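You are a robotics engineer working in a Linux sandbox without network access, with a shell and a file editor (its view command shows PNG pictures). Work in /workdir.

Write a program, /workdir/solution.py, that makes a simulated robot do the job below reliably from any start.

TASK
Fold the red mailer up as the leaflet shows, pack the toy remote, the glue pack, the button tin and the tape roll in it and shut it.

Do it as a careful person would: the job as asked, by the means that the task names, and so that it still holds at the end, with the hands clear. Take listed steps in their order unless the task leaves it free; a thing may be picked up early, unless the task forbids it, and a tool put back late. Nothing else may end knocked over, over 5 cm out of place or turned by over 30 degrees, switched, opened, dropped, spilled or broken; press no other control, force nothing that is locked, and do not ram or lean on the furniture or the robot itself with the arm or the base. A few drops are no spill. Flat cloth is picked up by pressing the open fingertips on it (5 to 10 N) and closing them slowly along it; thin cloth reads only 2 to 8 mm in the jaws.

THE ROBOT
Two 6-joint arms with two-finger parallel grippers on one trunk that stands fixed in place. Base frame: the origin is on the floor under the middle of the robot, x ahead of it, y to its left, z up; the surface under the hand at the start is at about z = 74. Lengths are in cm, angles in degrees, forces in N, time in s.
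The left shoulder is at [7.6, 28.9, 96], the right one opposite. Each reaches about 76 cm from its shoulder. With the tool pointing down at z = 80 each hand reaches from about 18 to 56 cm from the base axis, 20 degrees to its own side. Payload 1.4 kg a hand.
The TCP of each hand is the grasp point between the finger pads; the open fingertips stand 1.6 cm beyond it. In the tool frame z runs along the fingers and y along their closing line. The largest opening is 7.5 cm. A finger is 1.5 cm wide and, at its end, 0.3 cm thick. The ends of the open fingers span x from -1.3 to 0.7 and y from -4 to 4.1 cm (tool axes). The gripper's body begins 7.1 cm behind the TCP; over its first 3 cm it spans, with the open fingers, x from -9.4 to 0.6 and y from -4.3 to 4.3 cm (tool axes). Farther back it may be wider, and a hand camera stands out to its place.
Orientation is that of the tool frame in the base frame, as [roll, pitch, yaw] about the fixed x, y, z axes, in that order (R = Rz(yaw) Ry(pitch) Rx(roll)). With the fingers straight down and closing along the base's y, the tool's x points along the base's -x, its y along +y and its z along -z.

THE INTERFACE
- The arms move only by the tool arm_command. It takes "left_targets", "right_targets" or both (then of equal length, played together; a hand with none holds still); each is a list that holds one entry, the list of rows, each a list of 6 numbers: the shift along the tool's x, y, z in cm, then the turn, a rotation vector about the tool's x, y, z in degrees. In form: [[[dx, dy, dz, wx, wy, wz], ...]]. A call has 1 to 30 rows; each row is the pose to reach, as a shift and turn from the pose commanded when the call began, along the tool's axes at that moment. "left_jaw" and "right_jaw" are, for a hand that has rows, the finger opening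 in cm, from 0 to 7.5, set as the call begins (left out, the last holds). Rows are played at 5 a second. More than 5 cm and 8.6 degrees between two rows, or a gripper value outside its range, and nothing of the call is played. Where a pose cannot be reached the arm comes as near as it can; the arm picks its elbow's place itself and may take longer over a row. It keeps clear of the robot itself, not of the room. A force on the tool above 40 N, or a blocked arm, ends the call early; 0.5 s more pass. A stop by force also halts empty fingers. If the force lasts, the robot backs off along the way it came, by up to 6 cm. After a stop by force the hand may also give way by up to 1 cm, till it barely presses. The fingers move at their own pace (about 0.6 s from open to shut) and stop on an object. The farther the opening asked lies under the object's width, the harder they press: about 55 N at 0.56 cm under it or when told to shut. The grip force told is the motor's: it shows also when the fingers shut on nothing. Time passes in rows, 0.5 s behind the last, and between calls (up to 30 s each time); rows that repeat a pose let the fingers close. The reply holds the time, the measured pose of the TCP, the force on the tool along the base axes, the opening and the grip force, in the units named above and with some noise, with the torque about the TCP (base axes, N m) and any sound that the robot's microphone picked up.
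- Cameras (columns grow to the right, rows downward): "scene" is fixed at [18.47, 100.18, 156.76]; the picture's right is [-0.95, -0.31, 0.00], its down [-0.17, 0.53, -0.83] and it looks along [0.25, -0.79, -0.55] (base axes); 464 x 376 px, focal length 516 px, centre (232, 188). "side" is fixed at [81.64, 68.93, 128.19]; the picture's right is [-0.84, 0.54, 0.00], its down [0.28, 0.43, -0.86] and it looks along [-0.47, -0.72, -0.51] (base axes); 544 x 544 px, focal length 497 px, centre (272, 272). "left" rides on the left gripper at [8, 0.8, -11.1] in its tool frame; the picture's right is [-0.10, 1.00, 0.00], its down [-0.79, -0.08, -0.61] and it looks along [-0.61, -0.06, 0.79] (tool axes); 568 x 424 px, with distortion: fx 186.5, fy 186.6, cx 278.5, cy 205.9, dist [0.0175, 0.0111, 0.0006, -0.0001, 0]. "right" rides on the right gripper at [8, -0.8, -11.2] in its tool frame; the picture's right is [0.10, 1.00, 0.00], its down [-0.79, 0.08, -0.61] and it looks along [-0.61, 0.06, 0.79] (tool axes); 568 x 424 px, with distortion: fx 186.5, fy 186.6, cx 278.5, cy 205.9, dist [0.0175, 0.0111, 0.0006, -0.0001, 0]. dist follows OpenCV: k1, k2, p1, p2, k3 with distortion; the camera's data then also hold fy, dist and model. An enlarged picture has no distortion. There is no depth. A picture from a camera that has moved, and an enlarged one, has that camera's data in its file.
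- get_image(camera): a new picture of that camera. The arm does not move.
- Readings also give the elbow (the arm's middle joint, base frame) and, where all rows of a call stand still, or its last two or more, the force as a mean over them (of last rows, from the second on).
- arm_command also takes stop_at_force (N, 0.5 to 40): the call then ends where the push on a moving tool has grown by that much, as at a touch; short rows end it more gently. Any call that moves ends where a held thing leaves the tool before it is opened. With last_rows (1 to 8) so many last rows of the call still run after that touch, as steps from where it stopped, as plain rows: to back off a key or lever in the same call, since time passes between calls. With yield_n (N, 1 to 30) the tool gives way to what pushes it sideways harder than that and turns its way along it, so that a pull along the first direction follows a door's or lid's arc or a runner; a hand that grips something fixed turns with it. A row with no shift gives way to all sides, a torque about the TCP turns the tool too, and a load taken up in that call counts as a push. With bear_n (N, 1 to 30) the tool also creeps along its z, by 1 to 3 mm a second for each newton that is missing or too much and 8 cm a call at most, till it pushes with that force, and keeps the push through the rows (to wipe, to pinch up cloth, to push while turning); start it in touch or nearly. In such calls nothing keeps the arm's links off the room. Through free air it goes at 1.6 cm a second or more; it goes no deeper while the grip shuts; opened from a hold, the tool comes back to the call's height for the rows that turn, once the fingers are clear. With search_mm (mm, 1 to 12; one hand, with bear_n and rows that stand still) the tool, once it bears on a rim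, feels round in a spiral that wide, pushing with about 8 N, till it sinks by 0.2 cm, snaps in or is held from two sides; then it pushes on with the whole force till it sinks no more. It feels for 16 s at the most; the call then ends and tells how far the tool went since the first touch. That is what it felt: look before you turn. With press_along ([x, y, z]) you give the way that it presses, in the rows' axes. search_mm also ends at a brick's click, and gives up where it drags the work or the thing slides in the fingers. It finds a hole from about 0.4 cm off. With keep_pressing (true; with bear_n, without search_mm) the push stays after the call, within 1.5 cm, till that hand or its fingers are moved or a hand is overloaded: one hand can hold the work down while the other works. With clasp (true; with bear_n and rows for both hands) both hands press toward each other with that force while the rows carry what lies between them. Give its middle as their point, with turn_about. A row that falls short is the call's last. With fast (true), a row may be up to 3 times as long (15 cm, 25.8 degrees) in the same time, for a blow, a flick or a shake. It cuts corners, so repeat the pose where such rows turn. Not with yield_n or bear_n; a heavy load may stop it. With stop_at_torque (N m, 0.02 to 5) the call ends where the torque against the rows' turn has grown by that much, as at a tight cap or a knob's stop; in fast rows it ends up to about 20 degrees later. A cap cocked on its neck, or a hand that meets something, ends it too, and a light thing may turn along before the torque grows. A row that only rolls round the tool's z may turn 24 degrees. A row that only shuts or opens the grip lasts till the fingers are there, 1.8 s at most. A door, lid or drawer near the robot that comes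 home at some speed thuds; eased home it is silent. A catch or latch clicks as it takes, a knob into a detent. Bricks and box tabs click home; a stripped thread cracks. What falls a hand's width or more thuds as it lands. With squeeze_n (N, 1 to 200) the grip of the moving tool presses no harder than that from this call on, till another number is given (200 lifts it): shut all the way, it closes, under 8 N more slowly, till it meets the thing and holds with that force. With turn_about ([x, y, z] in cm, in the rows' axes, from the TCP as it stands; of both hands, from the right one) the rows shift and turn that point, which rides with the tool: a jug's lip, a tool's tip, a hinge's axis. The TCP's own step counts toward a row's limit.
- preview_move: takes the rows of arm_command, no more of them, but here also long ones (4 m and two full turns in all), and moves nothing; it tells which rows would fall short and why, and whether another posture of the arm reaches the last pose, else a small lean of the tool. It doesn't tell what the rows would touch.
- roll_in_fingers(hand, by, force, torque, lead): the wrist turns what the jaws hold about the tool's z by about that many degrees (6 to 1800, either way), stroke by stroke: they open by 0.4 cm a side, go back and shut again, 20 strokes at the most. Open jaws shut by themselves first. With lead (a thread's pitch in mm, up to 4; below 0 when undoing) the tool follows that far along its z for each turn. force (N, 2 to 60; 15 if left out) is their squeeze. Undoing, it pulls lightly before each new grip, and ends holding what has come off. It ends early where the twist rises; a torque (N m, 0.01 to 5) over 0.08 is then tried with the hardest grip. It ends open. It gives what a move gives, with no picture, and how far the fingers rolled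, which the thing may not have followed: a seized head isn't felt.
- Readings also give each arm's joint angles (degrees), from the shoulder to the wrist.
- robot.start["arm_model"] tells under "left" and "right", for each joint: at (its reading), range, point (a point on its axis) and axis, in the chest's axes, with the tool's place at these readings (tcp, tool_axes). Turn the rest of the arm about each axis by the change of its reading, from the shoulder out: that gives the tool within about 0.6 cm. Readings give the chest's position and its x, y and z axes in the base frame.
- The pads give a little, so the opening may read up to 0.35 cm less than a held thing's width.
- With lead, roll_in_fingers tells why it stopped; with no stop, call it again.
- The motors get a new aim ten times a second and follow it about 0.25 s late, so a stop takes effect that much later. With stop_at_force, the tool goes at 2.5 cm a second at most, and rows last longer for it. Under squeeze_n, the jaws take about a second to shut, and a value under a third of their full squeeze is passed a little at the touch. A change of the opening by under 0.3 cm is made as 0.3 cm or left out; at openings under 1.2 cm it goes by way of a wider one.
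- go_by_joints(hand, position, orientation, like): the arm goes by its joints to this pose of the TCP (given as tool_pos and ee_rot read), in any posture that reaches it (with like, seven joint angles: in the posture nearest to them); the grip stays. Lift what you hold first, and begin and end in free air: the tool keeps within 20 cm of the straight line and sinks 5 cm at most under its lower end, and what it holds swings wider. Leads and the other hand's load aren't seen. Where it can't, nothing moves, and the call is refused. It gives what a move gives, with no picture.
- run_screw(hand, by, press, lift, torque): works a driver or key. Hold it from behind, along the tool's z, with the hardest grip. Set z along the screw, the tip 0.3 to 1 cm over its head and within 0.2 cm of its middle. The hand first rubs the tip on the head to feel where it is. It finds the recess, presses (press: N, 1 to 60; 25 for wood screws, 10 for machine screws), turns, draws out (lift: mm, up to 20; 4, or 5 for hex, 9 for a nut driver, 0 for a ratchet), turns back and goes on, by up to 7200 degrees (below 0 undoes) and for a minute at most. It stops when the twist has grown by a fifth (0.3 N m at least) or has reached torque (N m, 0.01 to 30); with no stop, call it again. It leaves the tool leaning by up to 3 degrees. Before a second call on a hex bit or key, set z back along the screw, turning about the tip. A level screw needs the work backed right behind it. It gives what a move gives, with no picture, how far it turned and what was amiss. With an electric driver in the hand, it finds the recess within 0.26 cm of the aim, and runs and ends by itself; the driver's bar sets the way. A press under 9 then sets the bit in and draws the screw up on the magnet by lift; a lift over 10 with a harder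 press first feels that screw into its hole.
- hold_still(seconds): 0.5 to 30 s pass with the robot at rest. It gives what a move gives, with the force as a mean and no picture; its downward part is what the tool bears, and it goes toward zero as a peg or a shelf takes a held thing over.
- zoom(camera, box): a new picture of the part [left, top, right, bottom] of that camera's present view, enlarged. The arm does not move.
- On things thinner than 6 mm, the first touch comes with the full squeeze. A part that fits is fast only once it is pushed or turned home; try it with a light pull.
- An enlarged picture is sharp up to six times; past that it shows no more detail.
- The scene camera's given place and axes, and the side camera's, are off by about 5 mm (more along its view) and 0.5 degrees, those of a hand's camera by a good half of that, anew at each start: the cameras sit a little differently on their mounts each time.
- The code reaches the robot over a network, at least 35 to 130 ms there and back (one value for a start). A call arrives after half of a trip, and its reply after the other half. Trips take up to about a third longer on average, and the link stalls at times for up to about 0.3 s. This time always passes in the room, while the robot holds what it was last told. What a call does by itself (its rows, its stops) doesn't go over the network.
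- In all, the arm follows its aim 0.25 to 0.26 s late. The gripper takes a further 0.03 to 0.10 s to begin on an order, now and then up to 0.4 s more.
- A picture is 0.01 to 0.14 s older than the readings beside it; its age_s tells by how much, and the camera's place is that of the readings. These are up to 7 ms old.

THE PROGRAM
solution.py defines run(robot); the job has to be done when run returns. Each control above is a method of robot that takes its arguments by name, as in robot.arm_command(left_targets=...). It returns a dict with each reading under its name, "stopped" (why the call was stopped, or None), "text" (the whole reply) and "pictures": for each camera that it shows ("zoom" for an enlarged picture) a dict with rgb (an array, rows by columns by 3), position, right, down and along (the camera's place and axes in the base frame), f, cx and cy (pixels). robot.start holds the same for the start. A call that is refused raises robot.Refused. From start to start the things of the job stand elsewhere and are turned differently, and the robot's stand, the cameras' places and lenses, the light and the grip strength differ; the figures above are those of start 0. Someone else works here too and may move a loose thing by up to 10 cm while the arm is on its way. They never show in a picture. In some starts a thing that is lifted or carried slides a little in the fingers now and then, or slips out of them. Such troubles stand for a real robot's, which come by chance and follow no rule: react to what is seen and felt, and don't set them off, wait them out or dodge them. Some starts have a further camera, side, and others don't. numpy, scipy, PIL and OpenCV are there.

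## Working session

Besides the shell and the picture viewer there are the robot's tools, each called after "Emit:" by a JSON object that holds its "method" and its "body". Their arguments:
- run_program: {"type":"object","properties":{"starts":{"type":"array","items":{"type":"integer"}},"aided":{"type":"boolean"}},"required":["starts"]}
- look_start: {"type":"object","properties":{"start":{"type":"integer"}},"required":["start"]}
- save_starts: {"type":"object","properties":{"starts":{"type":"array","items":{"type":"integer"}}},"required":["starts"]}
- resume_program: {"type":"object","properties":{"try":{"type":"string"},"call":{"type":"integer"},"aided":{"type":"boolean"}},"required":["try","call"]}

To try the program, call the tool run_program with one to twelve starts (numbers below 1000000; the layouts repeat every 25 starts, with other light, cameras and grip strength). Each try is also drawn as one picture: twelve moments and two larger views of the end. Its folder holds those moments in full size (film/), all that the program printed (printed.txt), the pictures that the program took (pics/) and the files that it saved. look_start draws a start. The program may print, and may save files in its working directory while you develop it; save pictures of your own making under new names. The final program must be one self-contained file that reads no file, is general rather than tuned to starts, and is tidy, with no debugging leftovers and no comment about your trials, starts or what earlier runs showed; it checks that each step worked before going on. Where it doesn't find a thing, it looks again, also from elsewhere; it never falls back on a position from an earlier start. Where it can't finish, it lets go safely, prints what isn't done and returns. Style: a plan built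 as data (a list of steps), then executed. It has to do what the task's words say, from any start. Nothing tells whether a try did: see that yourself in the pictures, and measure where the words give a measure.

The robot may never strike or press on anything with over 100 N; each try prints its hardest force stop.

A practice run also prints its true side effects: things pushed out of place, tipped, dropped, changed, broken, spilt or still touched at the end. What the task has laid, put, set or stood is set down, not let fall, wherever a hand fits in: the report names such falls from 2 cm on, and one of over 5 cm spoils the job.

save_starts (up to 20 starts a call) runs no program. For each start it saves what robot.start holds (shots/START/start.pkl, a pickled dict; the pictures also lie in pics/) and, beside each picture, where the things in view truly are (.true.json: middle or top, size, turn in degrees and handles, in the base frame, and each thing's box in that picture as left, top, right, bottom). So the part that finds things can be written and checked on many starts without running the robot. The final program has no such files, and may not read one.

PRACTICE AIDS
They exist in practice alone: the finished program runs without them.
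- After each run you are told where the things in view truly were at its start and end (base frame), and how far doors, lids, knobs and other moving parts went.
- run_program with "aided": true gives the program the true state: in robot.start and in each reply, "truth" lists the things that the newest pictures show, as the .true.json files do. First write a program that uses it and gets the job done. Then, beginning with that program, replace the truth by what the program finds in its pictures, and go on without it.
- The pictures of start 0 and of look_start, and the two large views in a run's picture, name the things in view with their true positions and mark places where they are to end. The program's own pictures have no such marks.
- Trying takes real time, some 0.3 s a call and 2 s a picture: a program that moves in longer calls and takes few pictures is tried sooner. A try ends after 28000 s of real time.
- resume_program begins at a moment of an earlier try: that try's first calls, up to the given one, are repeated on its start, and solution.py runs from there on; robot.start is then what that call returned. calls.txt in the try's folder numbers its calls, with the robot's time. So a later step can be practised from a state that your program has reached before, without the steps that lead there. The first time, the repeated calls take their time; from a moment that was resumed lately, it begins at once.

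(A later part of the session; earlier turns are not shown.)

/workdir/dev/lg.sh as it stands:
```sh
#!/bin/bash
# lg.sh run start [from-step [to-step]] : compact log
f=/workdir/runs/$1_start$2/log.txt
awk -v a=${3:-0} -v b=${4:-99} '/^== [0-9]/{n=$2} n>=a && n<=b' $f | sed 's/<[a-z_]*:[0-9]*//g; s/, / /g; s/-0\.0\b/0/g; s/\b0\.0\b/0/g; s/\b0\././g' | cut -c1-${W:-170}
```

Emit:
{"method": "run_program", "body": {"starts": [26,31,53,34,25,27,30,38], "aided": true}}

```text
start 26: the program ran to its end; ended at 922 s after 712 calls; force stops 0; side effects: none; picture: runs/104_start26/film.png
truly, at the start (base frame, cm): red mailer middle [39.1, -5.5, 74.1], turned -84.0 degrees; toy remote middle [54.0, 32.5, 75.7], turned 133.0 degrees; red mailer inside top [39.5, -5.5, 74.3], turned -84.0 degrees; glue pack middle [46.4, -54.8, 75.8], turned -165.0 degrees; button tin middle [42.2, -44.6, 75.8], turned -157.0 degrees; tape roll middle [62.5, 22.7, 75.7], turned -139.0 degrees; red mailer right front ear middle [32.4, -19.2, 74.1], turned to -0.0 degrees (shut 90.0, open 0.0); red mailer right wall top middle [40.9, -22.4, 74.1], turned to 0.0 degrees (shut 90.0, open 0.0); red mailer right outer wall middle [40.6, -19.2, 74.1], turned to -0.0 degrees (shut 90.0, open 0.0); red mailer right inner wall middle [41.3, -25.6, 74.1], turned to 0.0 degrees (shut 90.0, open 0.0); red mailer front wall middle [30.8, -6.4, 74.1], turned to -0.0 degrees (shut 90.0, open 0.0); red mailer right back ear middle [48.6, -17.4, 74.1], turned to 0.0 degrees (shut 90.0, open 0.0); goods board middle [56.6, 29.5, 74.4], turned 41.0 degrees; red mailer back wall middle [47.3, -4.6, 74.1], turned to -0.0 degrees (shut 90.0, open 0.0); red mailer right lid wing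 middle [56.8, -15.4, 74.1], turned to 0.0 degrees (shut 90.0, open 0.0); goods board middle [44.1, -49.2, 74.4], turned -157.0 degrees
truly, at the end (base frame, cm): red mailer middle [40.8, 0.2, 74.1], turned -87.0 degrees; toy remote middle [43.4, 1.4, 75.2], turned 92.0 degrees; red mailer inside top [41.2, 0.2, 74.3], turned -87.0 degrees; glue pack middle [38.1, -0.6, 75.3], turned -87.0 degrees; button tin middle [39.4, -5.9, 75.3], turned -136.0 degrees; tape roll middle [37.6, 5.4, 75.2], turned -118.0 degrees; red mailer right wall top middle [41.3, -10.3, 80.0], turned to 86.6 degrees (shut 90.0, open 0.0); red mailer left wall top middle [40.3, 10.7, 80.0], turned to 86.0 degrees (shut 90.0, open 0.0); red mailer left outer wall middle [40.3, 11.0, 77.1], turned to 89.5 degrees (shut 90.0, open 0.0); red mailer right outer wall middle [41.3, -10.6, 77.1], turned to 89.5 degrees (shut 90.0, open 0.0); red mailer right front ear middle [38.2, -10.5, 76.9], turned to 89.5 degrees (shut 90.0, open 0.0); red mailer left front ear middle [37.2, 10.5, 76.9], turned to 89.5 degrees (shut 90.0, open 0.0); red mailer left inner wall middle [40.3, 10.3, 77.1], turned to 93.3 degrees (shut 90.0, open 0.0); red mailer right inner wall middle [41.3, -9.9, 77.1], turned to 92.7 degrees (shut 90.0, open 0.0); red mailer right lid wing middle [41.3, -9.0, 77.6], turned to 102.3 degrees (shut 90.0, open 0.0); red mailer left lid wing middle [40.4, 9.4, 77.6], turned to 102.4 degrees (shut 90.0, open 0.0)
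truly, parts that move: red mailer right front ear turns from 90 (shut) to 0 (open) degrees: -0 at the start, -16.5 to 152.2 on the way, 89.5 at the end; red mailer right wall top turns from 90 (shut) to 0 (open) degrees: 0 at the start, 0 to 99.1 on the way, 86.6 at the end; red mailer right outer wall turns from 90 (shut) to 0 (open) degrees: -0 at the start, -0 to 90.4 on the way, 89.5 at the end; red mailer right inner wall turns from 90 (shut) to 0 (open) degrees: 0 at the start, 0 to 111.5 on the way, 92.7 at the end; red mailer front wall turns from 90 (shut) to 0 (open) degrees: -0 at the start, -0 to 142.7 on the way, 89.1 at the end; red mailer right back ear turns from 90 (shut) to 0 (open) degrees: 0 at the start, 0 to 159 on the way, 89.5 at the end; red mailer back wall turns from 90 (shut) to 0 (open) degrees: -0 at the start, -0 to 91.3 on the way, 91.3 at the end; red mailer right lid wing turns from 90 (shut) to 0 (open) degrees: 0 at the start, -0.3 to 172 on the way, 102.3 at the end
all done t 921

start 31: the program ran to its end; ended at 881 s after 678 calls; force stops 0; side effects: none; picture: runs/104_start31/film.png
truly, at the start (base frame, cm): red mailer middle [37.6, 10.7, 74.1], turned -105.0 degrees; toy remote middle [48.1, 50.1, 75.7], turned 39.0 degrees; red mailer inside top [38.0, 10.6, 74.3], turned -105.0 degrees; glue pack middle [60.0, -31.5, 75.8], turned -110.0 degrees; button tin middle [49.2, -29.2, 75.8], turned -102.0 degrees; tape roll middle [37.8, 42.2, 75.7], turned 127.0 degrees; red mailer right inner wall middle [32.5, -8.8, 74.1], turned to 0.0 degrees (shut 90.0, open 0.0); red mailer right wall top middle [33.3, -5.7, 74.1], turned to 0.0 degrees (shut 90.0, open 0.0); red mailer right outer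 wall middle [34.2, -2.6, 74.1], turned to -0.0 degrees (shut 90.0, open 0.0); red mailer right front ear middle [26.5, 0.3, 74.1], turned to -0.0 degrees (shut 90.0, open 0.0); red mailer right back ear middle [42.3, -3.8, 74.1], turned to 0.0 degrees (shut 90.0, open 0.0); red mailer left front ear middle [33.0, 25.2, 74.1], turned to -0.0 degrees (shut 90.0, open 0.0); red mailer right lid wing middle [50.6, -4.9, 74.1], turned to 0.0 degrees (shut 90.0, open 0.0); red mailer left outer wall middle [41.1, 24.0, 74.1], turned to -0.0 degrees (shut 90.0, open 0.0); red mailer left wall top middle [41.9, 27.1, 74.1], turned to 0.0 degrees (shut 90.0, open 0.0); red mailer front wall middle [29.6, 12.8, 74.1], turned to -0.0 degrees (shut 90.0, open 0.0)
truly, at the end (base frame, cm): red mailer middle [40.2, 1.4, 74.1], turned -88.0 degrees; toy remote middle [43.0, 2.1, 75.2], turned -88.0 degrees; red mailer inside top [40.6, 1.4, 74.3], turned -88.0 degrees; glue pack middle [37.9, 0.6, 75.3], turned -87.0 degrees; button tin middle [38.7, -4.6, 75.3], turned -106.0 degrees; tape roll middle [37.1, 6.3, 75.2], turned 125.0 degrees; red mailer right wall top middle [40.5, -9.1, 80.0], turned to 86.0 degrees (shut 90.0, open 0.0); red mailer left wall top middle [39.8, 11.9, 80.0], turned to 81.1 degrees (shut 90.0, open 0.0); red mailer right outer wall middle [40.5, -9.5, 77.1], turned to 89.5 degrees (shut 90.0, open 0.0); red mailer right inner wall middle [40.5, -8.8, 77.1], turned to 93.3 degrees (shut 90.0, open 0.0); red mailer left outer wall middle [39.8, 12.2, 77.1], turned to 89.6 degrees (shut 90.0, open 0.0); red mailer right lid wing middle [40.5, -7.9, 77.6], turned to 102.3 degrees (shut 90.0, open 0.0); red mailer right back ear middle [43.5, -9.0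, 76.9], turned to 89.5 degrees (shut 90.0, open 0.0); red mailer left front ear middle [36.8, 11.8, 76.9], turned to 89.5 degrees (shut 90.0, open 0.0); red mailer left inner wall middle [39.8, 11.5, 77.2], turned to 98.1 degrees (shut 90.0, open 0.0); red mailer left back ear middle [42.8, 12.0, 76.9], turned to 89.5 degrees (shut 90.0, open 0.0)
truly, parts that move: red mailer right inner wall turns from 90 (shut) to 0 (open) degrees: 0 at the start, 0 to 111.4 on the way, 93.3 at the end; red mailer right wall top turns from 90 (shut) to 0 (open) degrees: 0 at the start, 0 to 99.6 on the way, 86 at the end; red mailer right outer wall turns from 90 (shut) to 0 (open) degrees: -0 at the start, -0.1 to 90.4 on the way, 89.5 at the end; red mailer right front ear turns from 90 (shut) to 0 (open) degrees: -0 at the start, -21.6 to 154 on the way, 89.5 at the end; red mailer right back ear turns from 90 (shut) to 0 (open) degrees: 0 at the start, 0 to 159.8 on the way, 89.5 at the end; red mailer left front ear turns from 90 (shut) to 0 (open) degrees: -0 at the start, -19.6 to 153.4 on the way, 89.5 at the end; red mailer right lid wing turns from 90 (shut) to 0 (open) degrees: 0 at the start, 0 to 172 on the way, 102.3 at the end; red mailer left outer wall turns from 90 (shut) to 0 (open) degrees: -0 at the start, -0 to 90.4 on the way, 89.6 at the end
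all done t 880

start 53: the program ran to its end; ended at 942 s after 705 calls; force stops 0; side effects: none; picture: runs/104_start53/film.png
truly, at the start (base frame, cm): red mailer middle [38.8, -1.6, 74.1], turned -68.0 degrees; toy remote middle [60.8, 41.3, 75.7], turned 68.0 degrees; red mailer inside top [39.1, -1.4, 74.3], turned -68.0 degrees; glue pack middle [45.5, -34.9, 75.8], turned -104.0 degrees; button tin middle [34.5, -33.7, 75.8], turned -96.0 degrees; tape roll middle [55.5, 29.4, 75.7], turned 156.0 degrees; red mailer right front ear middle [36.1, -16.6, 74.1], turned to -0.0 degrees (shut 90.0, open 0.0); red mailer front wall middle [31.1, -4.7, 74.1], turned to -0.0 degrees (shut 90.0, open 0.0); red mailer right outer wall middle [44.0, -14.3, 74.1], turned to -0.0 degrees (shut 90.0, open 0.0); red mailer right wall top middle [45.2, -17.3, 74.1], turned to 0.0 degrees (shut 90.0, open 0.0); red mailer right inner wall middle [46.4, -20.2, 74.1], turned to 0.0 degrees (shut 90.0, open 0.0); goods board middle [39.5, -34.2, 74.4], turned -96.0 degrees; red mailer left front ear middle [26.3, 7.2, 74.1], turned to -0.0 degrees (shut 90.0, open 0.0); red mailer right back ear middle [51.2, -10.4, 74.1], turned to 0.0 degrees (shut 90.0, open 0.0); red mailer back wall middle [46.5, 1.6, 74.1], turned to -0.0 degrees (shut 90.0, open 0.0); red mailer left outer wall middle [33.6, 11.2, 74.1], turned to -0.0 degrees (shut 90.0, open 0.0)
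truly, at the end (base frame, cm): red mailer middle [40.2, 1.6, 74.1], turned -88.0 degrees; toy remote middle [42.4, 1.8, 75.2], turned -91.0 degrees; red mailer inside top [40.6, 1.6, 74.3], turned -88.0 degrees; glue pack middle [38.3, 0.4, 75.3], turned -88.0 degrees; tape roll middle [38.3, 7.3, 75.2], turned 156.0 degrees; red mailer right wall top middle [40.6, -8.9, 80.0], turned to 79.9 degrees (shut 90.0, open 0.0); red mailer left wall top middle [39.8, 12.1, 80.0], turned to 86.6 degrees (shut 90.0, open 0.0); red mailer right outer wall middle [40.6, -9.3, 77.1], turned to 89.6 degrees (shut 90.0, open 0.0); red mailer right front ear middle [37.5, -9.0, 76.9], turned to 89.5 degrees (shut 90.0, open 0.0); red mailer left outer wall middle [39.8, 12.4, 77.1], turned to 89.5 degrees (shut 90.0, open 0.0); red mailer right inner wall middle [40.6, -8.6, 77.2], turned to 99.3 degrees (shut 90.0, open 0.0); goods board middle [39.5, -34.2, 74.4], turned -96.0 degrees; red mailer left front ear middle [36.7, 12.0, 76.9], turned to 89.5 degrees (shut 90.0, open 0.0); red mailer right lid wing middle [40.6, -7.7, 77.6], turned to 102.3 degrees (shut 90.0, open 0.0); red mailer left inner wall middle [39.8, 11.7, 77.1], turned to 92.7 degrees (shut 90.0, open 0.0); red mailer right back ear middle [43.5, -8.8, 76.9], turned to 89.5 degrees (shut 90.0, open 0.0)
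truly, parts that move: red mailer right front ear turns from 90 (shut) to 0 (open) degrees: -0 at the start, -12.9 to 152.5 on the way, 89.5 at the end; red mailer front wall turns from 90 (shut) to 0 (open) degrees: -0 at the start, -0 to 141.4 on the way, 89.2 at the end; red mailer right outer wall turns from 90 (shut) to 0 (open) degrees: -0 at the start, -0 to 90.5 on the way, 89.6 at the end; red mailer right wall top turns from 90 (shut) to 0 (open) degrees: 0 at the start, 0 to 98.9 on the way, 79.9 at the end; red mailer right inner wall turns from 90 (shut) to 0 (open) degrees: 0 at the start, 0 to 110.8 on the way, 99.3 at the end; red mailer left front ear turns from 90 (shut) to 0 (open) degrees: -0 at the start, -10.5 to 152.6 on the way, 89.5 at the end; red mailer right back ear turns from 90 (shut) to 0 (open) degrees: 0 at the start, 0 to 157.7 on the way, 89.5 at the end; red mailer back wall turns from 90 (shut) to 0 (open) degrees: -0 at the start, -0.3 to 91.3 on the way, 91.2 at the end
Trying to pack the tape roll: the tape roll is not where it was seen.
all done t 940

start 34: the program ran to its end; ended at 938 s after 692 calls; force stops 0; side effects: none; picture: runs/104_start34/film.png
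truly, at the start (base frame, cm): red mailer middle [42.2, 4.6, 74.1], turned -92.0 degrees; toy remote middle [46.3, 36.3, 75.7], turned -5.0 degrees; red mailer inside top [42.6, 4.6, 74.3], turned -92.0 degrees; glue pack middle [49.2, -38.2, 75.8], turned -130.0 degrees; button tin middle [39.8, -32.4, 75.8], turned -122.0 degrees; tape roll middle [33.4, 37.8, 75.7], turned 83.0 degrees; red mailer left front ear middle [34.5, 17.7, 74.1], turned to -0.0 degrees (shut 90.0, open 0.0); red mailer front wall middle [34.0, 4.9, 74.1], turned to -0.0 degrees (shut 90.0, open 0.0); red mailer right front ear middle [33.6, -8.0, 74.1], turned to -0.0 degrees (shut 90.0, open 0.0); red mailer right inner wall middle [41.5, -15.6, 74.1], turned to 0.0 degrees (shut 90.0, open 0.0); red mailer right wall top middle [41.7, -12.4, 74.1], turned to 0.0 degrees (shut 90.0, open 0.0); red mailer left outer wall middle [42.7, 18.3, 74.1], turned to -0.0 degrees (shut 90.0, open 0.0); red mailer right outer wall middle [41.8, -9.2, 74.1], turned to -0.0 degrees (shut 90.0, open 0.0); red mailer left wall top middle [42.8, 21.6, 74.1], turned to 0.0 degrees (shut 90.0, open 0.0); red mailer left inner wall middle [42.9, 24.7, 74.1], turned to 0.0 degrees (shut 90.0, open 0.0); red mailer left back ear middle [50.8, 17.2, 74.1], turned to 0.0 degrees (shut 90.0, open 0.0)
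truly, at the end (base frame, cm): red mailer middle [43.1, 2.8, 74.1], turned -87.0 degrees; toy remote middle [45.8, 3.8, 75.2], turned -83.0 degrees; red mailer inside top [43.5, 2.8, 74.3], turned -87.0 degrees; glue pack middle [41.2, 1.9, 75.3], turned -83.0 degrees; button tin middle [42.5, -3.0, 75.3], turned -115.0 degrees; tape roll middle [41.0, 8.8, 75.2], turned 65.0 degrees; red mailer right wall top middle [43.7, -7.7, 80.0], turned to 84.8 degrees (shut 90.0, open 0.0); red mailer left wall top middle [42.6, 13.3, 80.0], turned to 80.9 degrees (shut 90.0, open 0.0); goods board middle [42.3, 36.8, 74.4], turned -97.0 degrees; red mailer right outer wall middle [43.7, -8.1, 77.1], turned to 89.5 degrees (shut 90.0, open 0.0); red mailer right front ear middle [40.6, -7.9, 76.9], turned to 89.5 degrees (shut 90.0, open 0.0); red mailer left outer wall middle [42.6, 13.6, 77.1], turned to 89.6 degrees (shut 90.0, open 0.0); red mailer right inner wall middle [43.7, -7.3, 77.2], turned to 94.4 degrees (shut 90.0, open 0.0); red mailer left front ear middle [39.5, 13.1, 76.9], turned to 89.5 degrees (shut 90.0, open 0.0); red mailer left inner wall middle [42.6, 12.9, 77.2], turned to 98.3 degrees (shut 90.0, open 0.0); red mailer right lid wing middle [43.7, -6.4, 77.6], turned to 102.4 degrees (shut 90.0, open 0.0)
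truly, parts that move: red mailer left front ear turns from 90 (shut) to 0 (open) degrees: -0 at the start, -17.5 to 152.2 on the way, 89.5 at the end; red mailer front wall turns from 90 (shut) to 0 (open) degrees: -0 at the start, -0 to 144.2 on the way, 89.2 at the end; red mailer right front ear turns from 90 (shut) to 0 (open) degrees: -0 at the start, -19.8 to 152.9 on the way, 89.5 at the end; red mailer right inner wall turns from 90 (shut) to 0 (open) degrees: 0 at the start, 0 to 111.5 on the way, 94.4 at the end; red mailer right wall top turns from 90 (shut) to 0 (open) degrees: 0 at the start, 0 to 99.3 on the way, 84.8 at the end; red mailer left outer wall turns from 90 (shut) to 0 (open) degrees: -0 at the start, -0 to 90.4 on the way, 89.6 at the end; red mailer right outer wall turns from 90 (shut) to 0 (open) degrees: -0 at the start, -0 to 90.4 on the way, 89.5 at the end; red mailer left wall top turns from 90 (shut) to 0 (open) degrees: 0 at the start, 0 to 99.3 on the way, 80.9 at the end
all done t 937

start 25: the program ran to its end; ended at 669 s after 531 calls; force stops 0; side effects: toy remote was let fall 4 cm into its place; picture: runs/104_start25/film.png
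truly, at the start (base frame, cm): red mailer middle [40.5, -7.3, 74.1], turned -133.0 degrees; toy remote middle [43.7, 24.8, 75.7], turned -135.0 degrees; red mailer inside top [40.8, -7.6, 74.3], turned -133.0 degrees; glue pack middle [62.0, -43.4, 75.8], turned -58.0 degrees; button tin middle [53.6, -50.5, 75.8], turned -50.0 degrees; tape roll middle [53.2, 33.6, 75.7], turned -47.0 degrees; red mailer right back ear middle [37.7, -22.3, 74.1], turned to 0.0 degrees (shut 90.0, open 0.0); red mailer right lid wing middle [44.5, -27.2, 74.1], turned to 0.0 degrees (shut 90.0, open 0.0); red mailer right outer wall middle [31.1, -17.3, 74.1], turned to -0.0 degrees (shut 90.0, open 0.0); red mailer right wall top middle [28.9, -19.7, 74.1], turned to 0.0 degrees (shut 90.0, open 0.0); red mailer right inner wall middle [26.7, -22.0, 74.1], turned to 0.0 degrees (shut 90.0, open 0.0); red mailer front wall middle [34.4, -1.6, 74.1], turned to 0.0 degrees (shut 90.0, open 0.0); red mailer back wall middle [46.6, -12.9, 74.1], turned to -0.0 degrees (shut 90.0, open 0.0); red mailer lid middle [52.5, -18.5, 74.1], turned to -0.0 degrees (shut 90.0, open 0.0); red mailer left front ear middle [43.3, 7.7, 74.1], turned to -0.0 degrees (shut 90.0, open 0.0); red mailer right front ear middle [25.7, -11.1, 74.1], turned to -0.0 degrees (shut 90.0, open 0.0)
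truly, at the end (base frame, cm): red mailer middle [40.2, -6.2, 74.1], turned -92.0 degrees; toy remote middle [38.1, 23.5, 75.7], turned 139.0 degrees; red mailer inside top [40.6, -6.2, 74.3], turned -92.0 degrees; glue pack middle [62.0, -43.4, 75.8], turned -58.0 degrees; button tin middle [53.6, -50.5, 75.8], turned -50.0 degrees; tape roll middle [52.5, 34.1, 75.7], turned -56.0 degrees; red mailer left lid wing middle [46.0, 5.5, 85.3], turned to 1.3 degrees (shut 90.0, open 0.0); red mailer right lid wing middle [45.3, -18.2, 85.3], turned to 0.4 degrees (shut 90.0, open 0.0); red mailer left wall top middle [40.5, 4.3, 80.0], turned to 84.7 degrees (shut 90.0, open 0.0); red mailer right wall top middle [39.8, -16.7, 80.0], turned to 85.7 degrees (shut 90.0, open 0.0); red mailer left outer wall middle [40.5, 4.7, 77.1], turned to 89.6 degrees (shut 90.0, open 0.0); red mailer right outer wall middle [39.8, -17.0, 77.1], turned to 89.6 degrees (shut 90.0, open 0.0); red mailer left front ear middle [37.5, 4.5, 77.0], turned to 89.5 degrees (shut 90.0, open 0.0); red mailer right front ear middle [36.7, -16.6, 77.0], turned to 89.5 degrees (shut 90.0, open 0.0); red mailer left inner wall middle [40.5, 4.0, 77.2], turned to 95.7 degrees (shut 90.0, open 0.0); red mailer right inner wall middle [39.8, -16.3, 77.2], turned to 94.5 degrees (shut 90.0, open 0.0)
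truly, parts that move: red mailer right back ear turns from 90 (shut) to 0 (open) degrees: 0 at the start, 0 to 155.5 on the way, 89.5 at the end; red mailer right lid wing turns from 90 (shut) to 0 (open) degrees: 0 at the start, 0 to 0.4 on the way, 0.4 at the end; red mailer right outer wall turns from 90 (shut) to 0 (open) degrees: -0 at the start, -0 to 90.4 on the way, 89.6 at the end; red mailer right wall top turns from 90 (shut) to 0 (open) degrees: 0 at the start, 0 to 98.9 on the way, 85.7 at the end; red mailer right inner wall turns from 90 (shut) to 0 (open) degrees: 0 at the start, 0 to 111.8 on the way, 94.5 at the end; red mailer front wall turns from 90 (shut) to 0 (open) degrees: 0 at the start, 0 to 141.9 on the way, 89 at the end; red mailer back wall turns from 90 (shut) to 0 (open) degrees: -0 at the start, -0.1 to 89.3 on the way, 89.3 at the end; red mailer lid turns from 90 (shut) to 0 (open) degrees: -0 at the start, -0 to 0.5 on the way, 0.3 at the end
Trying to pack the toy remote: the toy remote slipped out of the fingers.
Trying to pack the toy remote: the toy remote is not seen.
Trying to pack the toy remote: the toy remote is not seen.
Trying to pack the toy remote: the toy remote is not seen.
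not done: pack the toy remote t 669

start 27: the program ran to its end; ended at 808 s after 658 calls; force stops 0; side effects: none; picture: runs/104_start27/film.png
truly, at the start (base frame, cm): red mailer middle [39.6, -1.4, 74.1], turned -82.0 degrees; toy remote middle [56.4, 33.0, 75.7], turned -11.0 degrees; red mailer inside top [40.0, -1.3, 74.3], turned -82.0 degrees; glue pack middle [49.2, -38.6, 75.8], turned -93.0 degrees; button tin middle [38.2, -39.5, 75.8], turned -85.0 degrees; tape roll middle [43.7, 35.9, 75.7], turned 77.0 degrees; red mailer left wall top middle [37.1, 15.4, 74.1], turned to 0.0 degrees (shut 90.0, open 0.0); red mailer left inner wall middle [36.6, 18.6, 74.1], turned to 0.0 degrees (shut 90.0, open 0.0); red mailer left outer wall middle [37.6, 12.2, 74.1], turned to -0.0 degrees (shut 90.0, open 0.0); red mailer left front ear middle [29.6, 10.1, 74.1], turned to -0.0 degrees (shut 90.0, open 0.0); red mailer left back ear middle [45.8, 12.5, 74.1], turned to 0.0 degrees (shut 90.0, open 0.0); red mailer right front ear middle [33.4, -15.3, 74.1], turned to -0.0 degrees (shut 90.0, open 0.0); red mailer front wall middle [31.4, -2.6, 74.1], turned to -0.0 degrees (shut 90.0, open 0.0); red mailer right outer wall middle [41.6, -15.0, 74.1], turned to -0.0 degrees (shut 90.0, open 0.0); red mailer right wall top middle [42.0, -18.2, 74.1], turned to 0.0 degrees (shut 90.0, open 0.0); red mailer left lid wing middle [54.2, 12.7, 74.1], turned to 0.0 degrees (shut 90.0, open 0.0)
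truly, at the end (base frame, cm): red mailer middle [40.7, -0.1, 74.1], turned -87.0 degrees; toy remote middle [43.3, 0.1, 75.2], turned -86.0 degrees; red mailer inside top [41.1, -0.1, 74.3], turned -87.0 degrees; glue pack middle [38.8, -0.6, 75.3], turned -88.0 degrees; button tin middle [39.4, -6.2, 75.3], turned -68.0 degrees; tape roll middle [38.6, 5.7, 75.2], turned 75.0 degrees; red mailer right wall top middle [41.2, -10.7, 80.0], turned to 86.3 degrees (shut 90.0, open 0.0); red mailer left wall top middle [40.2, 10.4, 80.0], turned to 84.7 degrees (shut 90.0, open 0.0); red mailer right outer wall middle [41.3, -11.0, 77.1], turned to 89.5 degrees (shut 90.0, open 0.0); red mailer right front ear middle [38.2, -10.8, 76.9], turned to 89.5 degrees (shut 90.0, open 0.0); red mailer right inner wall middle [41.2, -10.3, 77.1], turned to 93.0 degrees (shut 90.0, open 0.0); red mailer left outer wall middle [40.2, 10.7, 77.1], turned to 89.6 degrees (shut 90.0, open 0.0); red mailer right lid wing middle [41.2, -9.4, 77.6], turned to 102.4 degrees (shut 90.0, open 0.0); red mailer right back ear middle [44.2, -10.5, 76.9], turned to 89.5 degrees (shut 90.0, open 0.0); red mailer left front ear middle [37.1, 10.2, 76.9], turned to 89.5 degrees (shut 90.0, open 0.0); red mailer left inner wall middle [40.2, 10.0, 77.2], turned to 95.0 degrees (shut 90.0, open 0.0)
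truly, parts that move: red mailer left wall top turns from 90 (shut) to 0 (open) degrees: 0 at the start, 0 to 99.3 on the way, 84.7 at the end; red mailer left inner wall turns from 90 (shut) to 0 (open) degrees: 0 at the start, 0 to 109.4 on the way, 95 at the end; red mailer left outer wall turns from 90 (shut) to 0 (open) degrees: -0 at the start, -0 to 90.4 on the way, 89.6 at the end; red mailer left front ear turns from 90 (shut) to 0 (open) degrees: -0 at the start, -21 to 153.3 on the way, 89.5 at the end; red mailer left back ear turns from 90 (shut) to 0 (open) degrees: 0 at the start, 0 to 163 on the way, 89.5 at the end; red mailer right front ear turns from 90 (shut) to 0 (open) degrees: -0 at the start, -23 to 153.8 on the way, 89.5 at the end; red mailer front wall turns from 90 (shut) to 0 (open) degrees: -0 at the start, -0 to 145.5 on the way, 89.1 at the end; red mailer right outer wall turns from 90 (shut) to 0 (open) degrees: -0 at the start, -0 to 90.4 on the way, 89.5 at the end
all done t 807

start 30: the program ran to its end; ended at 856 s after 660 calls; force stops 0; side effects: none; picture: runs/104_start30/film.png
truly, at the start (base frame, cm): red mailer middle [36.1, 5.3, 74.1], turned -78.0 degrees; toy remote middle [58.0, 39.9, 75.7], turned 8.0 degrees; red mailer inside top [36.5, 5.4, 74.3], turned -78.0 degrees; glue pack middle [35.9, -40.2, 75.8], turned 152.0 degrees; button tin middle [39.5, -29.8, 75.8], turned 160.0 degrees; tape roll middle [45.1, 38.5, 75.7], turned 96.0 degrees; red mailer right front ear middle [30.7, -8.9, 74.1], turned to -0.0 degrees (shut 90.0, open 0.0); red mailer right wall top middle [39.5, -11.3, 74.1], turned to 0.0 degrees (shut 90.0, open 0.0); red mailer right outer wall middle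 [38.9, -8.1, 74.1], turned to -0.0 degrees (shut 90.0, open 0.0); red mailer right inner wall middle [40.2, -14.4, 74.1], turned to 0.0 degrees (shut 90.0, open 0.0); red mailer front wall middle [28.0, 3.7, 74.1], turned to -0.0 degrees (shut 90.0, open 0.0); red mailer right back ear middle [46.7, -5.6, 74.1], turned to 0.0 degrees (shut 90.0, open 0.0); goods board middle [37.9, -34.6, 74.4], turned 160.0 degrees; red mailer back wall middle [44.2, 7.0, 74.1], turned to -0.0 degrees (shut 90.0, open 0.0); red mailer right lid wing middle [54.6, -2.9, 74.1], turned to 0.0 degrees (shut 90.0, open 0.0); red mailer left inner wall middle [32.0, 25.1, 74.1], turned to 0.0 degrees (shut 90.0, open 0.0)
truly, at the end (base frame, cm): red mailer middle [41.2, 4.6, 74.1], turned -84.0 degrees; toy remote middle [43.6, 5.1, 75.2], turned -84.0 degrees; red mailer inside top [41.6, 4.6, 74.3], turned -84.0 degrees; glue pack middle [39.4, 4.4, 75.3], turned 95.0 degrees; button tin middle [39.9, -1.2, 75.3], turned 163.0 degrees; tape roll middle [38.7, 10.5, 75.2], turned 93.0 degrees; red mailer right wall top middle [42.3, -5.9, 80.0], turned to 87.6 degrees (shut 90.0, open 0.0); red mailer left wall top middle [40.1, 15.0, 80.0], turned to 80.9 degrees (shut 90.0, open 0.0); red mailer right front ear middle [39.2, -6.2, 76.9], turned to 89.5 degrees (shut 90.0, open 0.0); red mailer right outer wall middle [42.3, -6.2, 77.1], turned to 89.5 degrees (shut 90.0, open 0.0); red mailer left outer wall middle [40.1, 15.3, 77.1], turned to 89.6 degrees (shut 90.0, open 0.0); red mailer left front ear middle [37.1, 14.7, 76.9], turned to 89.5 degrees (shut 90.0, open 0.0); red mailer right inner wall middle [42.2, -5.5, 77.1], turned to 91.7 degrees (shut 90.0, open 0.0);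 red mailer left inner wall middle [40.1, 14.6, 77.2], turned to 98.3 degrees (shut 90.0, open 0.0); red mailer right lid wing middle [42.2, -4.6, 77.6], turned to 102.3 degrees (shut 90.0, open 0.0); red mailer left lid wing middle [40.3, 13.8, 77.6], turned to 102.3 degrees (shut 90.0, open 0.0)
truly, parts that move: red mailer right front ear turns from 90 (shut) to 0 (open) degrees: -0 at the start, -22.1 to 153.2 on the way, 89.5 at the end; red mailer right wall top turns from 90 (shut) to 0 (open) degrees: 0 at the start, 0 to 99.2 on the way, 87.6 at the end; red mailer right outer wall turns from 90 (shut) to 0 (open) degrees: -0 at the start, -0 to 90.4 on the way, 89.5 at the end; red mailer right inner wall turns from 90 (shut) to 0 (open) degrees: 0 at the start, 0 to 111.9 on the way, 91.7 at the end; red mailer front wall turns from 90 (shut) to 0 (open) degrees: -0 at the start, -0 to 145.1 on the way, 89.3 at the end; red mailer right back ear turns from 90 (shut) to 0 (open) degrees: 0 at the start, 0 to 157.8 on the way, 89.5 at the end; red mailer back wall turns from 90 (shut) to 0 (open) degrees: -0 at the start, -0.3 to 91.3 on the way, 91.1 at the end; red mailer right lid wing turns from 90 (shut) to 0 (open) degrees: 0 at the start, 0 to 172 on the way, 102.3 at the end
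all done t 854

start 38: the program ran to its end; ended at 1000 s after 753 calls; force stops 0; side effects: none; picture: runs/104_start38/film.png
truly, at the start (base frame, cm): red mailer middle [43.6, 0.2, 74.1], turned -120.0 degrees; toy remote middle [37.3, 42.4, 75.7], turned 99.0 degrees; red mailer inside top [43.9, 0.0, 74.3], turned -120.0 degrees; glue pack middle [53.8, -43.6, 75.8], turned 170.0 degrees; button tin middle [54.2, -32.6, 75.8], turned 178.0 degrees; tape roll middle [38.9, 29.5, 75.7], turned -173.0 degrees; red mailer right inner wall middle [33.4, -17.2, 74.1], turned to 0.0 degrees (shut 90.0, open 0.0); red mailer right wall top middle [35.0, -14.4, 74.1], turned to 0.0 degrees (shut 90.0, open 0.0); red mailer right outer wall middle [36.6, -11.6, 74.1], turned to -0.0 degrees (shut 90.0, open 0.0); red mailer right front ear middle [30.0, -6.8, 74.1], turned to -0.0 degrees (shut 90.0, open 0.0); red mailer front wall middle [36.4, 4.4, 74.1], turned to -0.0 degrees (shut 90.0, open 0.0); red mailer left front ear middle [43.0, 15.4, 74.1], turned to -0.0 degrees (shut 90.0, open 0.0); red mailer right back ear middle [44.1, -15.0, 74.1], turned to 0.0 degrees (shut 90.0, open 0.0); red mailer left outer wall middle [50.5, 12.1, 74.1], turned to -0.0 degrees (shut 90.0, open 0.0); red mailer left wall top middle [52.2, 14.9, 74.1], turned to 0.0 degrees (shut 90.0, open 0.0); red mailer right lid wing middle [51.8, -18.3, 74.1], turned to 0.0 degrees (shut 90.0, open 0.0)
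truly, at the end (base frame, cm): red mailer middle [40.7, 0.8, 74.1], turned -82.0 degrees; toy remote middle [43.5, 1.3, 75.2], turned -81.0 degrees; red mailer inside top [41.1, 0.8, 74.3], turned -82.0 degrees; glue pack middle [38.9, 0.1, 75.3], turned -82.0 degrees; button tin middle [40.1, -5.4, 75.3], turned -175.0 degrees; tape roll middle [38.3, 6.4, 75.2], turned -163.0 degrees; red mailer right wall top middle [42.2, -9.7, 80.0], turned to 83.4 degrees (shut 90.0, open 0.0); red mailer left wall top middle [39.2, 11.2, 80.0], turned to 80.2 degrees (shut 90.0, open 0.0); red mailer right outer wall middle [42.3, -10.0, 77.1], turned to 89.6 degrees (shut 90.0, open 0.0); red mailer right front ear middle [39.2, -10.1, 76.9], turned to 89.5 degrees (shut 90.0, open 0.0); red mailer right inner wall middle [42.2, -9.3, 77.2], turned to 95.8 degrees (shut 90.0, open 0.0); red mailer left outer wall middle [39.2, 11.5, 77.1], turned to 89.6 degrees (shut 90.0, open 0.0); red mailer right lid wing middle [42.1, -8.4, 77.6], turned to 102.4 degrees (shut 90.0, open 0.0); red mailer right back ear middle [45.2, -9.2, 76.9], turned to 89.5 degrees (shut 90.0, open 0.0); red mailer left front ear middle [36.2, 10.7, 76.9], turned to 89.5 degrees (shut 90.0, open 0.0); red mailer left inner wall middle [39.3, 10.8, 77.2], turned to 99.0 degrees (shut 90.0, open 0.0)
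truly, parts that move: red mailer right inner wall turns from 90 (shut) to 0 (open) degrees: 0 at the start, 0 to 110.7 on the way, 95.8 at the end; red mailer right wall top turns from 90 (shut) to 0 (open) degrees: 0 at the start, 0 to 99.4 on the way, 83.4 at the end; red mailer right outer wall turns from 90 (shut) to 0 (open) degrees: -0 at the start, -0 to 90.5 on the way, 89.6 at the end; red mailer right front ear turns from 90 (shut) to 0 (open) degrees: -0 at the start, -20.4 to 154.2 on the way, 89.5 at the end; red mailer front wall turns from 90 (shut) to 0 (open) degrees: -0 at the start, -0 to 144.4 on the way, 89.2 at the end; red mailer left front ear turns from 90 (shut) to 0 (open) degrees: -0 at the start, -18.2 to 152.2 on the way, 89.5 at the end; red mailer right back ear turns from 90 (shut) to 0 (open) degrees: 0 at the start, 0 to 158.2 on the way, 89.5 at the end; red mailer left outer wall turns from 90 (shut) to 0 (open) degrees: -0 at the start, -0 to 90.4 on the way, 89.6 at the end
Trying to fold the left front ear in: the left hand missed the front ear.
all done t 998
```

```bash
cd /workdir; W=200 dev/lg.sh 104 25 17 18 | head -70; ls runs/104_start25/ | grep -E '^(g|s4[5-9]|s5)' | tr '\n' ' '
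```

```text
== 17 let go of the tray call 387 t 489
  [389 release_wall:3] front=89 back=89 LT=85 RT=86 RI=94 d(-.1 .1 -1) |r e[0 .1 .1] w0.24
  [390 release_wall:4]  |r e[0 -.1 0] w2.95
  <393 locate finish_tray:4 t=496> (39.5 -5.5 -92) ag .83 LT=85 RT=86 RI=94 d(0 -.1 0) | err tuck+3
== 18 pack the toy remote call 394 t 498
  <397 locate pack:2 t=498> (39.5 -5.5 -92) ag .81 LT=85 RT=86 RI=94 d(0 -.1 0) | err tuck+4
  [398 lookouts:3]  |l e[0 0 .1] w0.00 |r e[-.1 0 0] w0.00
  spot 400 look_for:3 l q .82 [41.0 27.5 74.8] err [.1 0 0] 1
  [401 pack:5]  |r e[-.1 .1 0] w0.00
  [403 pick_up:4] LT=85 RT=86 RI=94 d(0 -.1 0) |l e[0 0 -.2] w7.50
  spot 404 pick_up:5 l q .82 [41.0 27.3 74.8] err [.1 -.2 0] 0
  [406 pick_up:13] LT=85 RT=86 RI=94 d(0 -.1 0) |l e[.1 0 0] w7.00
  [408 pick_up:14] LT=85 RT=86 RI=94 d(0 -.1 0) |l e[.1 0 -.1] w7.00
  [410 pick_up:15] LT=85 RT=86 RI=94 d(0 -.1 0) |l e[0 0 -.1] w7.00
  [412 pick_up:16] LT=85 RT=86 RI=94 d(0 -.1 0) |l e[0 0 0] w3.96
   moved toy remote [41.7 26.9 75.7] -> [38.1 23.5 75.7] 139.0 0
  !! call 413 carry:1 stopped in row 18 (left hand): the held thing left the tool; the commanded pose is now the measured one
  [415 carry:1] LT=85 RT=86 RI=94 d(0 -.1 0) |l e[0 -.1 0] w0.00
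FAILED 415 Failed('the toy remote slipped out of the fingers') 
== recover call 416
  [418 let_go:8] LT=85 RT=86 RI=94 d(0 -.1 0) |l e[0 .1 0] w0.00
  [420 let_go:9] LT=85 RT=86 RI=94 d(0 -.1 0) |l e[0 0 0] w2.51
  [421 let_go:14]  |l e[0 .1 .2] w2.51
  [422 let_go:8]  |r e[0 0 0] w0.00
  [423 let_go:9]  |r e[.1 .1 .2] w7.50
  [424 let_go:18]  |l e[0 0 0] w2.51
  [425 let_go:18]  |r e[0 -.1 0] w7.50
  <428 locate recover:12 t=535> (39.4 -5.5 -91) ag .86 LT=85 RT=86 RI=94 d(0 0 -0) | err lid-2 tuck+5
== recovered call 428
== 18 pack the toy remote call 429 t 537
  <432 locate pack:2 t=537> (39.4 -5.4 -91) ag .86 LT=85 RT=86 RI=94 d(.1 0 -1) | err lid-2 tuck+4
  [433 lookouts:3]  |l e[0 0 -.1] w0.00 |r e[0 -.1 .1] w0.00
  [436 lookouts:3]  |l e[-.1 -.1 0] w0.00 |r e[.1 -.1 0] w0.00
  [439 lookouts:3]  |l e[-.1 .3 .2] w0.00 |r e[0 -.1 .2] w0.00
  spot 441 look_for:3 r q .26 [75.9 -19.8 74.0] err [38.6 -44.0 -.8] 54
  [442 lookouts:3]  |l e[.2 -.3 -.1] w0.00 |r e[0 0 .1] w0.00
  spot 444 look_for:3 r q .37 [73.8 -20.3 74.0] err [36.5 -44.5 -.8] 59
  [445 lookouts:6]  |l e[0 0 0] w0.00 |r e[0 0 .1] w0.00
  [448 view_of_tray:2]  |l e[0 .1 .1] w6.05
  [450 view_of_tray:4]  |l e[0 0 -.1] w6.05
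  [451 view_of_tray:2]  |r e[-.1 .1 .2] w5.98
  [453 view_of_tray:4]  |r e[0 -.1 0] w5.98
  spot 453 look_for:3 r q .29 [35.8 24.8 74.0] err [-1.4 .6 -.8] 17
FAILED 453 Failed('the toy remote is not seen') 
== recover call 454
  [455 let_go:8]  |l e[0 .1 0] w6.05
  [456 let_go:9]  |l e[0 .1 0] w7.50
  [457 let_go:8]  |r e[0 -.1 0] w5.98
  [458 let_go:9]  |r e[0 -.1 0] w7.48
  [459 let_go:18]  |l e[.1 -.1 -.1] w7.50
  [460 let_go:18]  |r e[0 .1 .1] w7.48
  <463 locate recover:12 t=579> (39.4 -5.6 -92) ag .95 LT=85 RT=86 RI=94 d(-.1 0 0) | err tuck+3
== recovered call 463
== 18 pack the toy remote call 464 t 581
  <467 locate pack:2 t=581> (39.4 -5.6 -92) ag .95 LT=85 RT=86 RI=94 d(-.1 0 0) | err tuck+2
  [468 lookouts:3]  |l e[-.1 -.1 0] w0.00 |r e[0 0 .1] w0.00
  [471 lookouts:3]  |l e[-.2 0 .1] w0.00 |r e[.1 -.2 0] w0.00
  [474 lookouts:3]  |l e[-.1 -.1 0] w0.00 |r e[0 .1 0] w0.00
  [477 lookouts:3]  |l e[0 -.2 -.1] w0.00 |r e[.1 -.1 .1] w0.00
  spot 479 look_for:3 r q .32 [74.5 -20.9 74.0] err [37.2 -45.1 -.8] 36
  [480 lookouts:6]  |l e[0 .1 -.1] w0.00 |r e[.1 .1 .1] w0.00
  [483 view_of_tray:2]  |l e[.1 .1 0] w5.96
  [485 view_of_tray:4]  |l e[0 0 0] w5.96
  [486 view_of_tray:2]  |r e[0 0 .1] w6.03
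  [488 view_of_tray:4]  |r e[0 .1 0] w6.03
FAILED 488 Failed('the toy remote is not seen') 
== recover call 489
  [490 let_go:8]  |l e[0 0 0] w5.96
  [491 let_go:9]  |l e[0 0 0] w7.48
  [492 let_go:8]  |r e[0 0 -.1] w6.03
g400l.pkl g400r.pkl g404l.pkl g435l.pkl g435r.pkl g438l.pkl g438r.pkl g441l.pkl g441r.pkl g444l.pkl g444r.pkl g447l.pkl g447r.pkl g450l.pkl g453r.pkl g470l.pkl g470r.pkl g473l.pkl g473r.pkl g476l.pkl g476r.pkl g479l.pkl g479r.pkl g482l.pkl g482r.pkl g485l.pkl g488r.pkl g505l.pkl g505r.pkl g508l.pkl g508r.pkl g511l.pkl g511r.pkl g514l.pkl g514r.pkl g517l.pkl g517r.pkl g520l.pkl g523r.pkl s454_failed.jpg s489_failed.jpg s524_failed.jpg s531_end.jpg 
```

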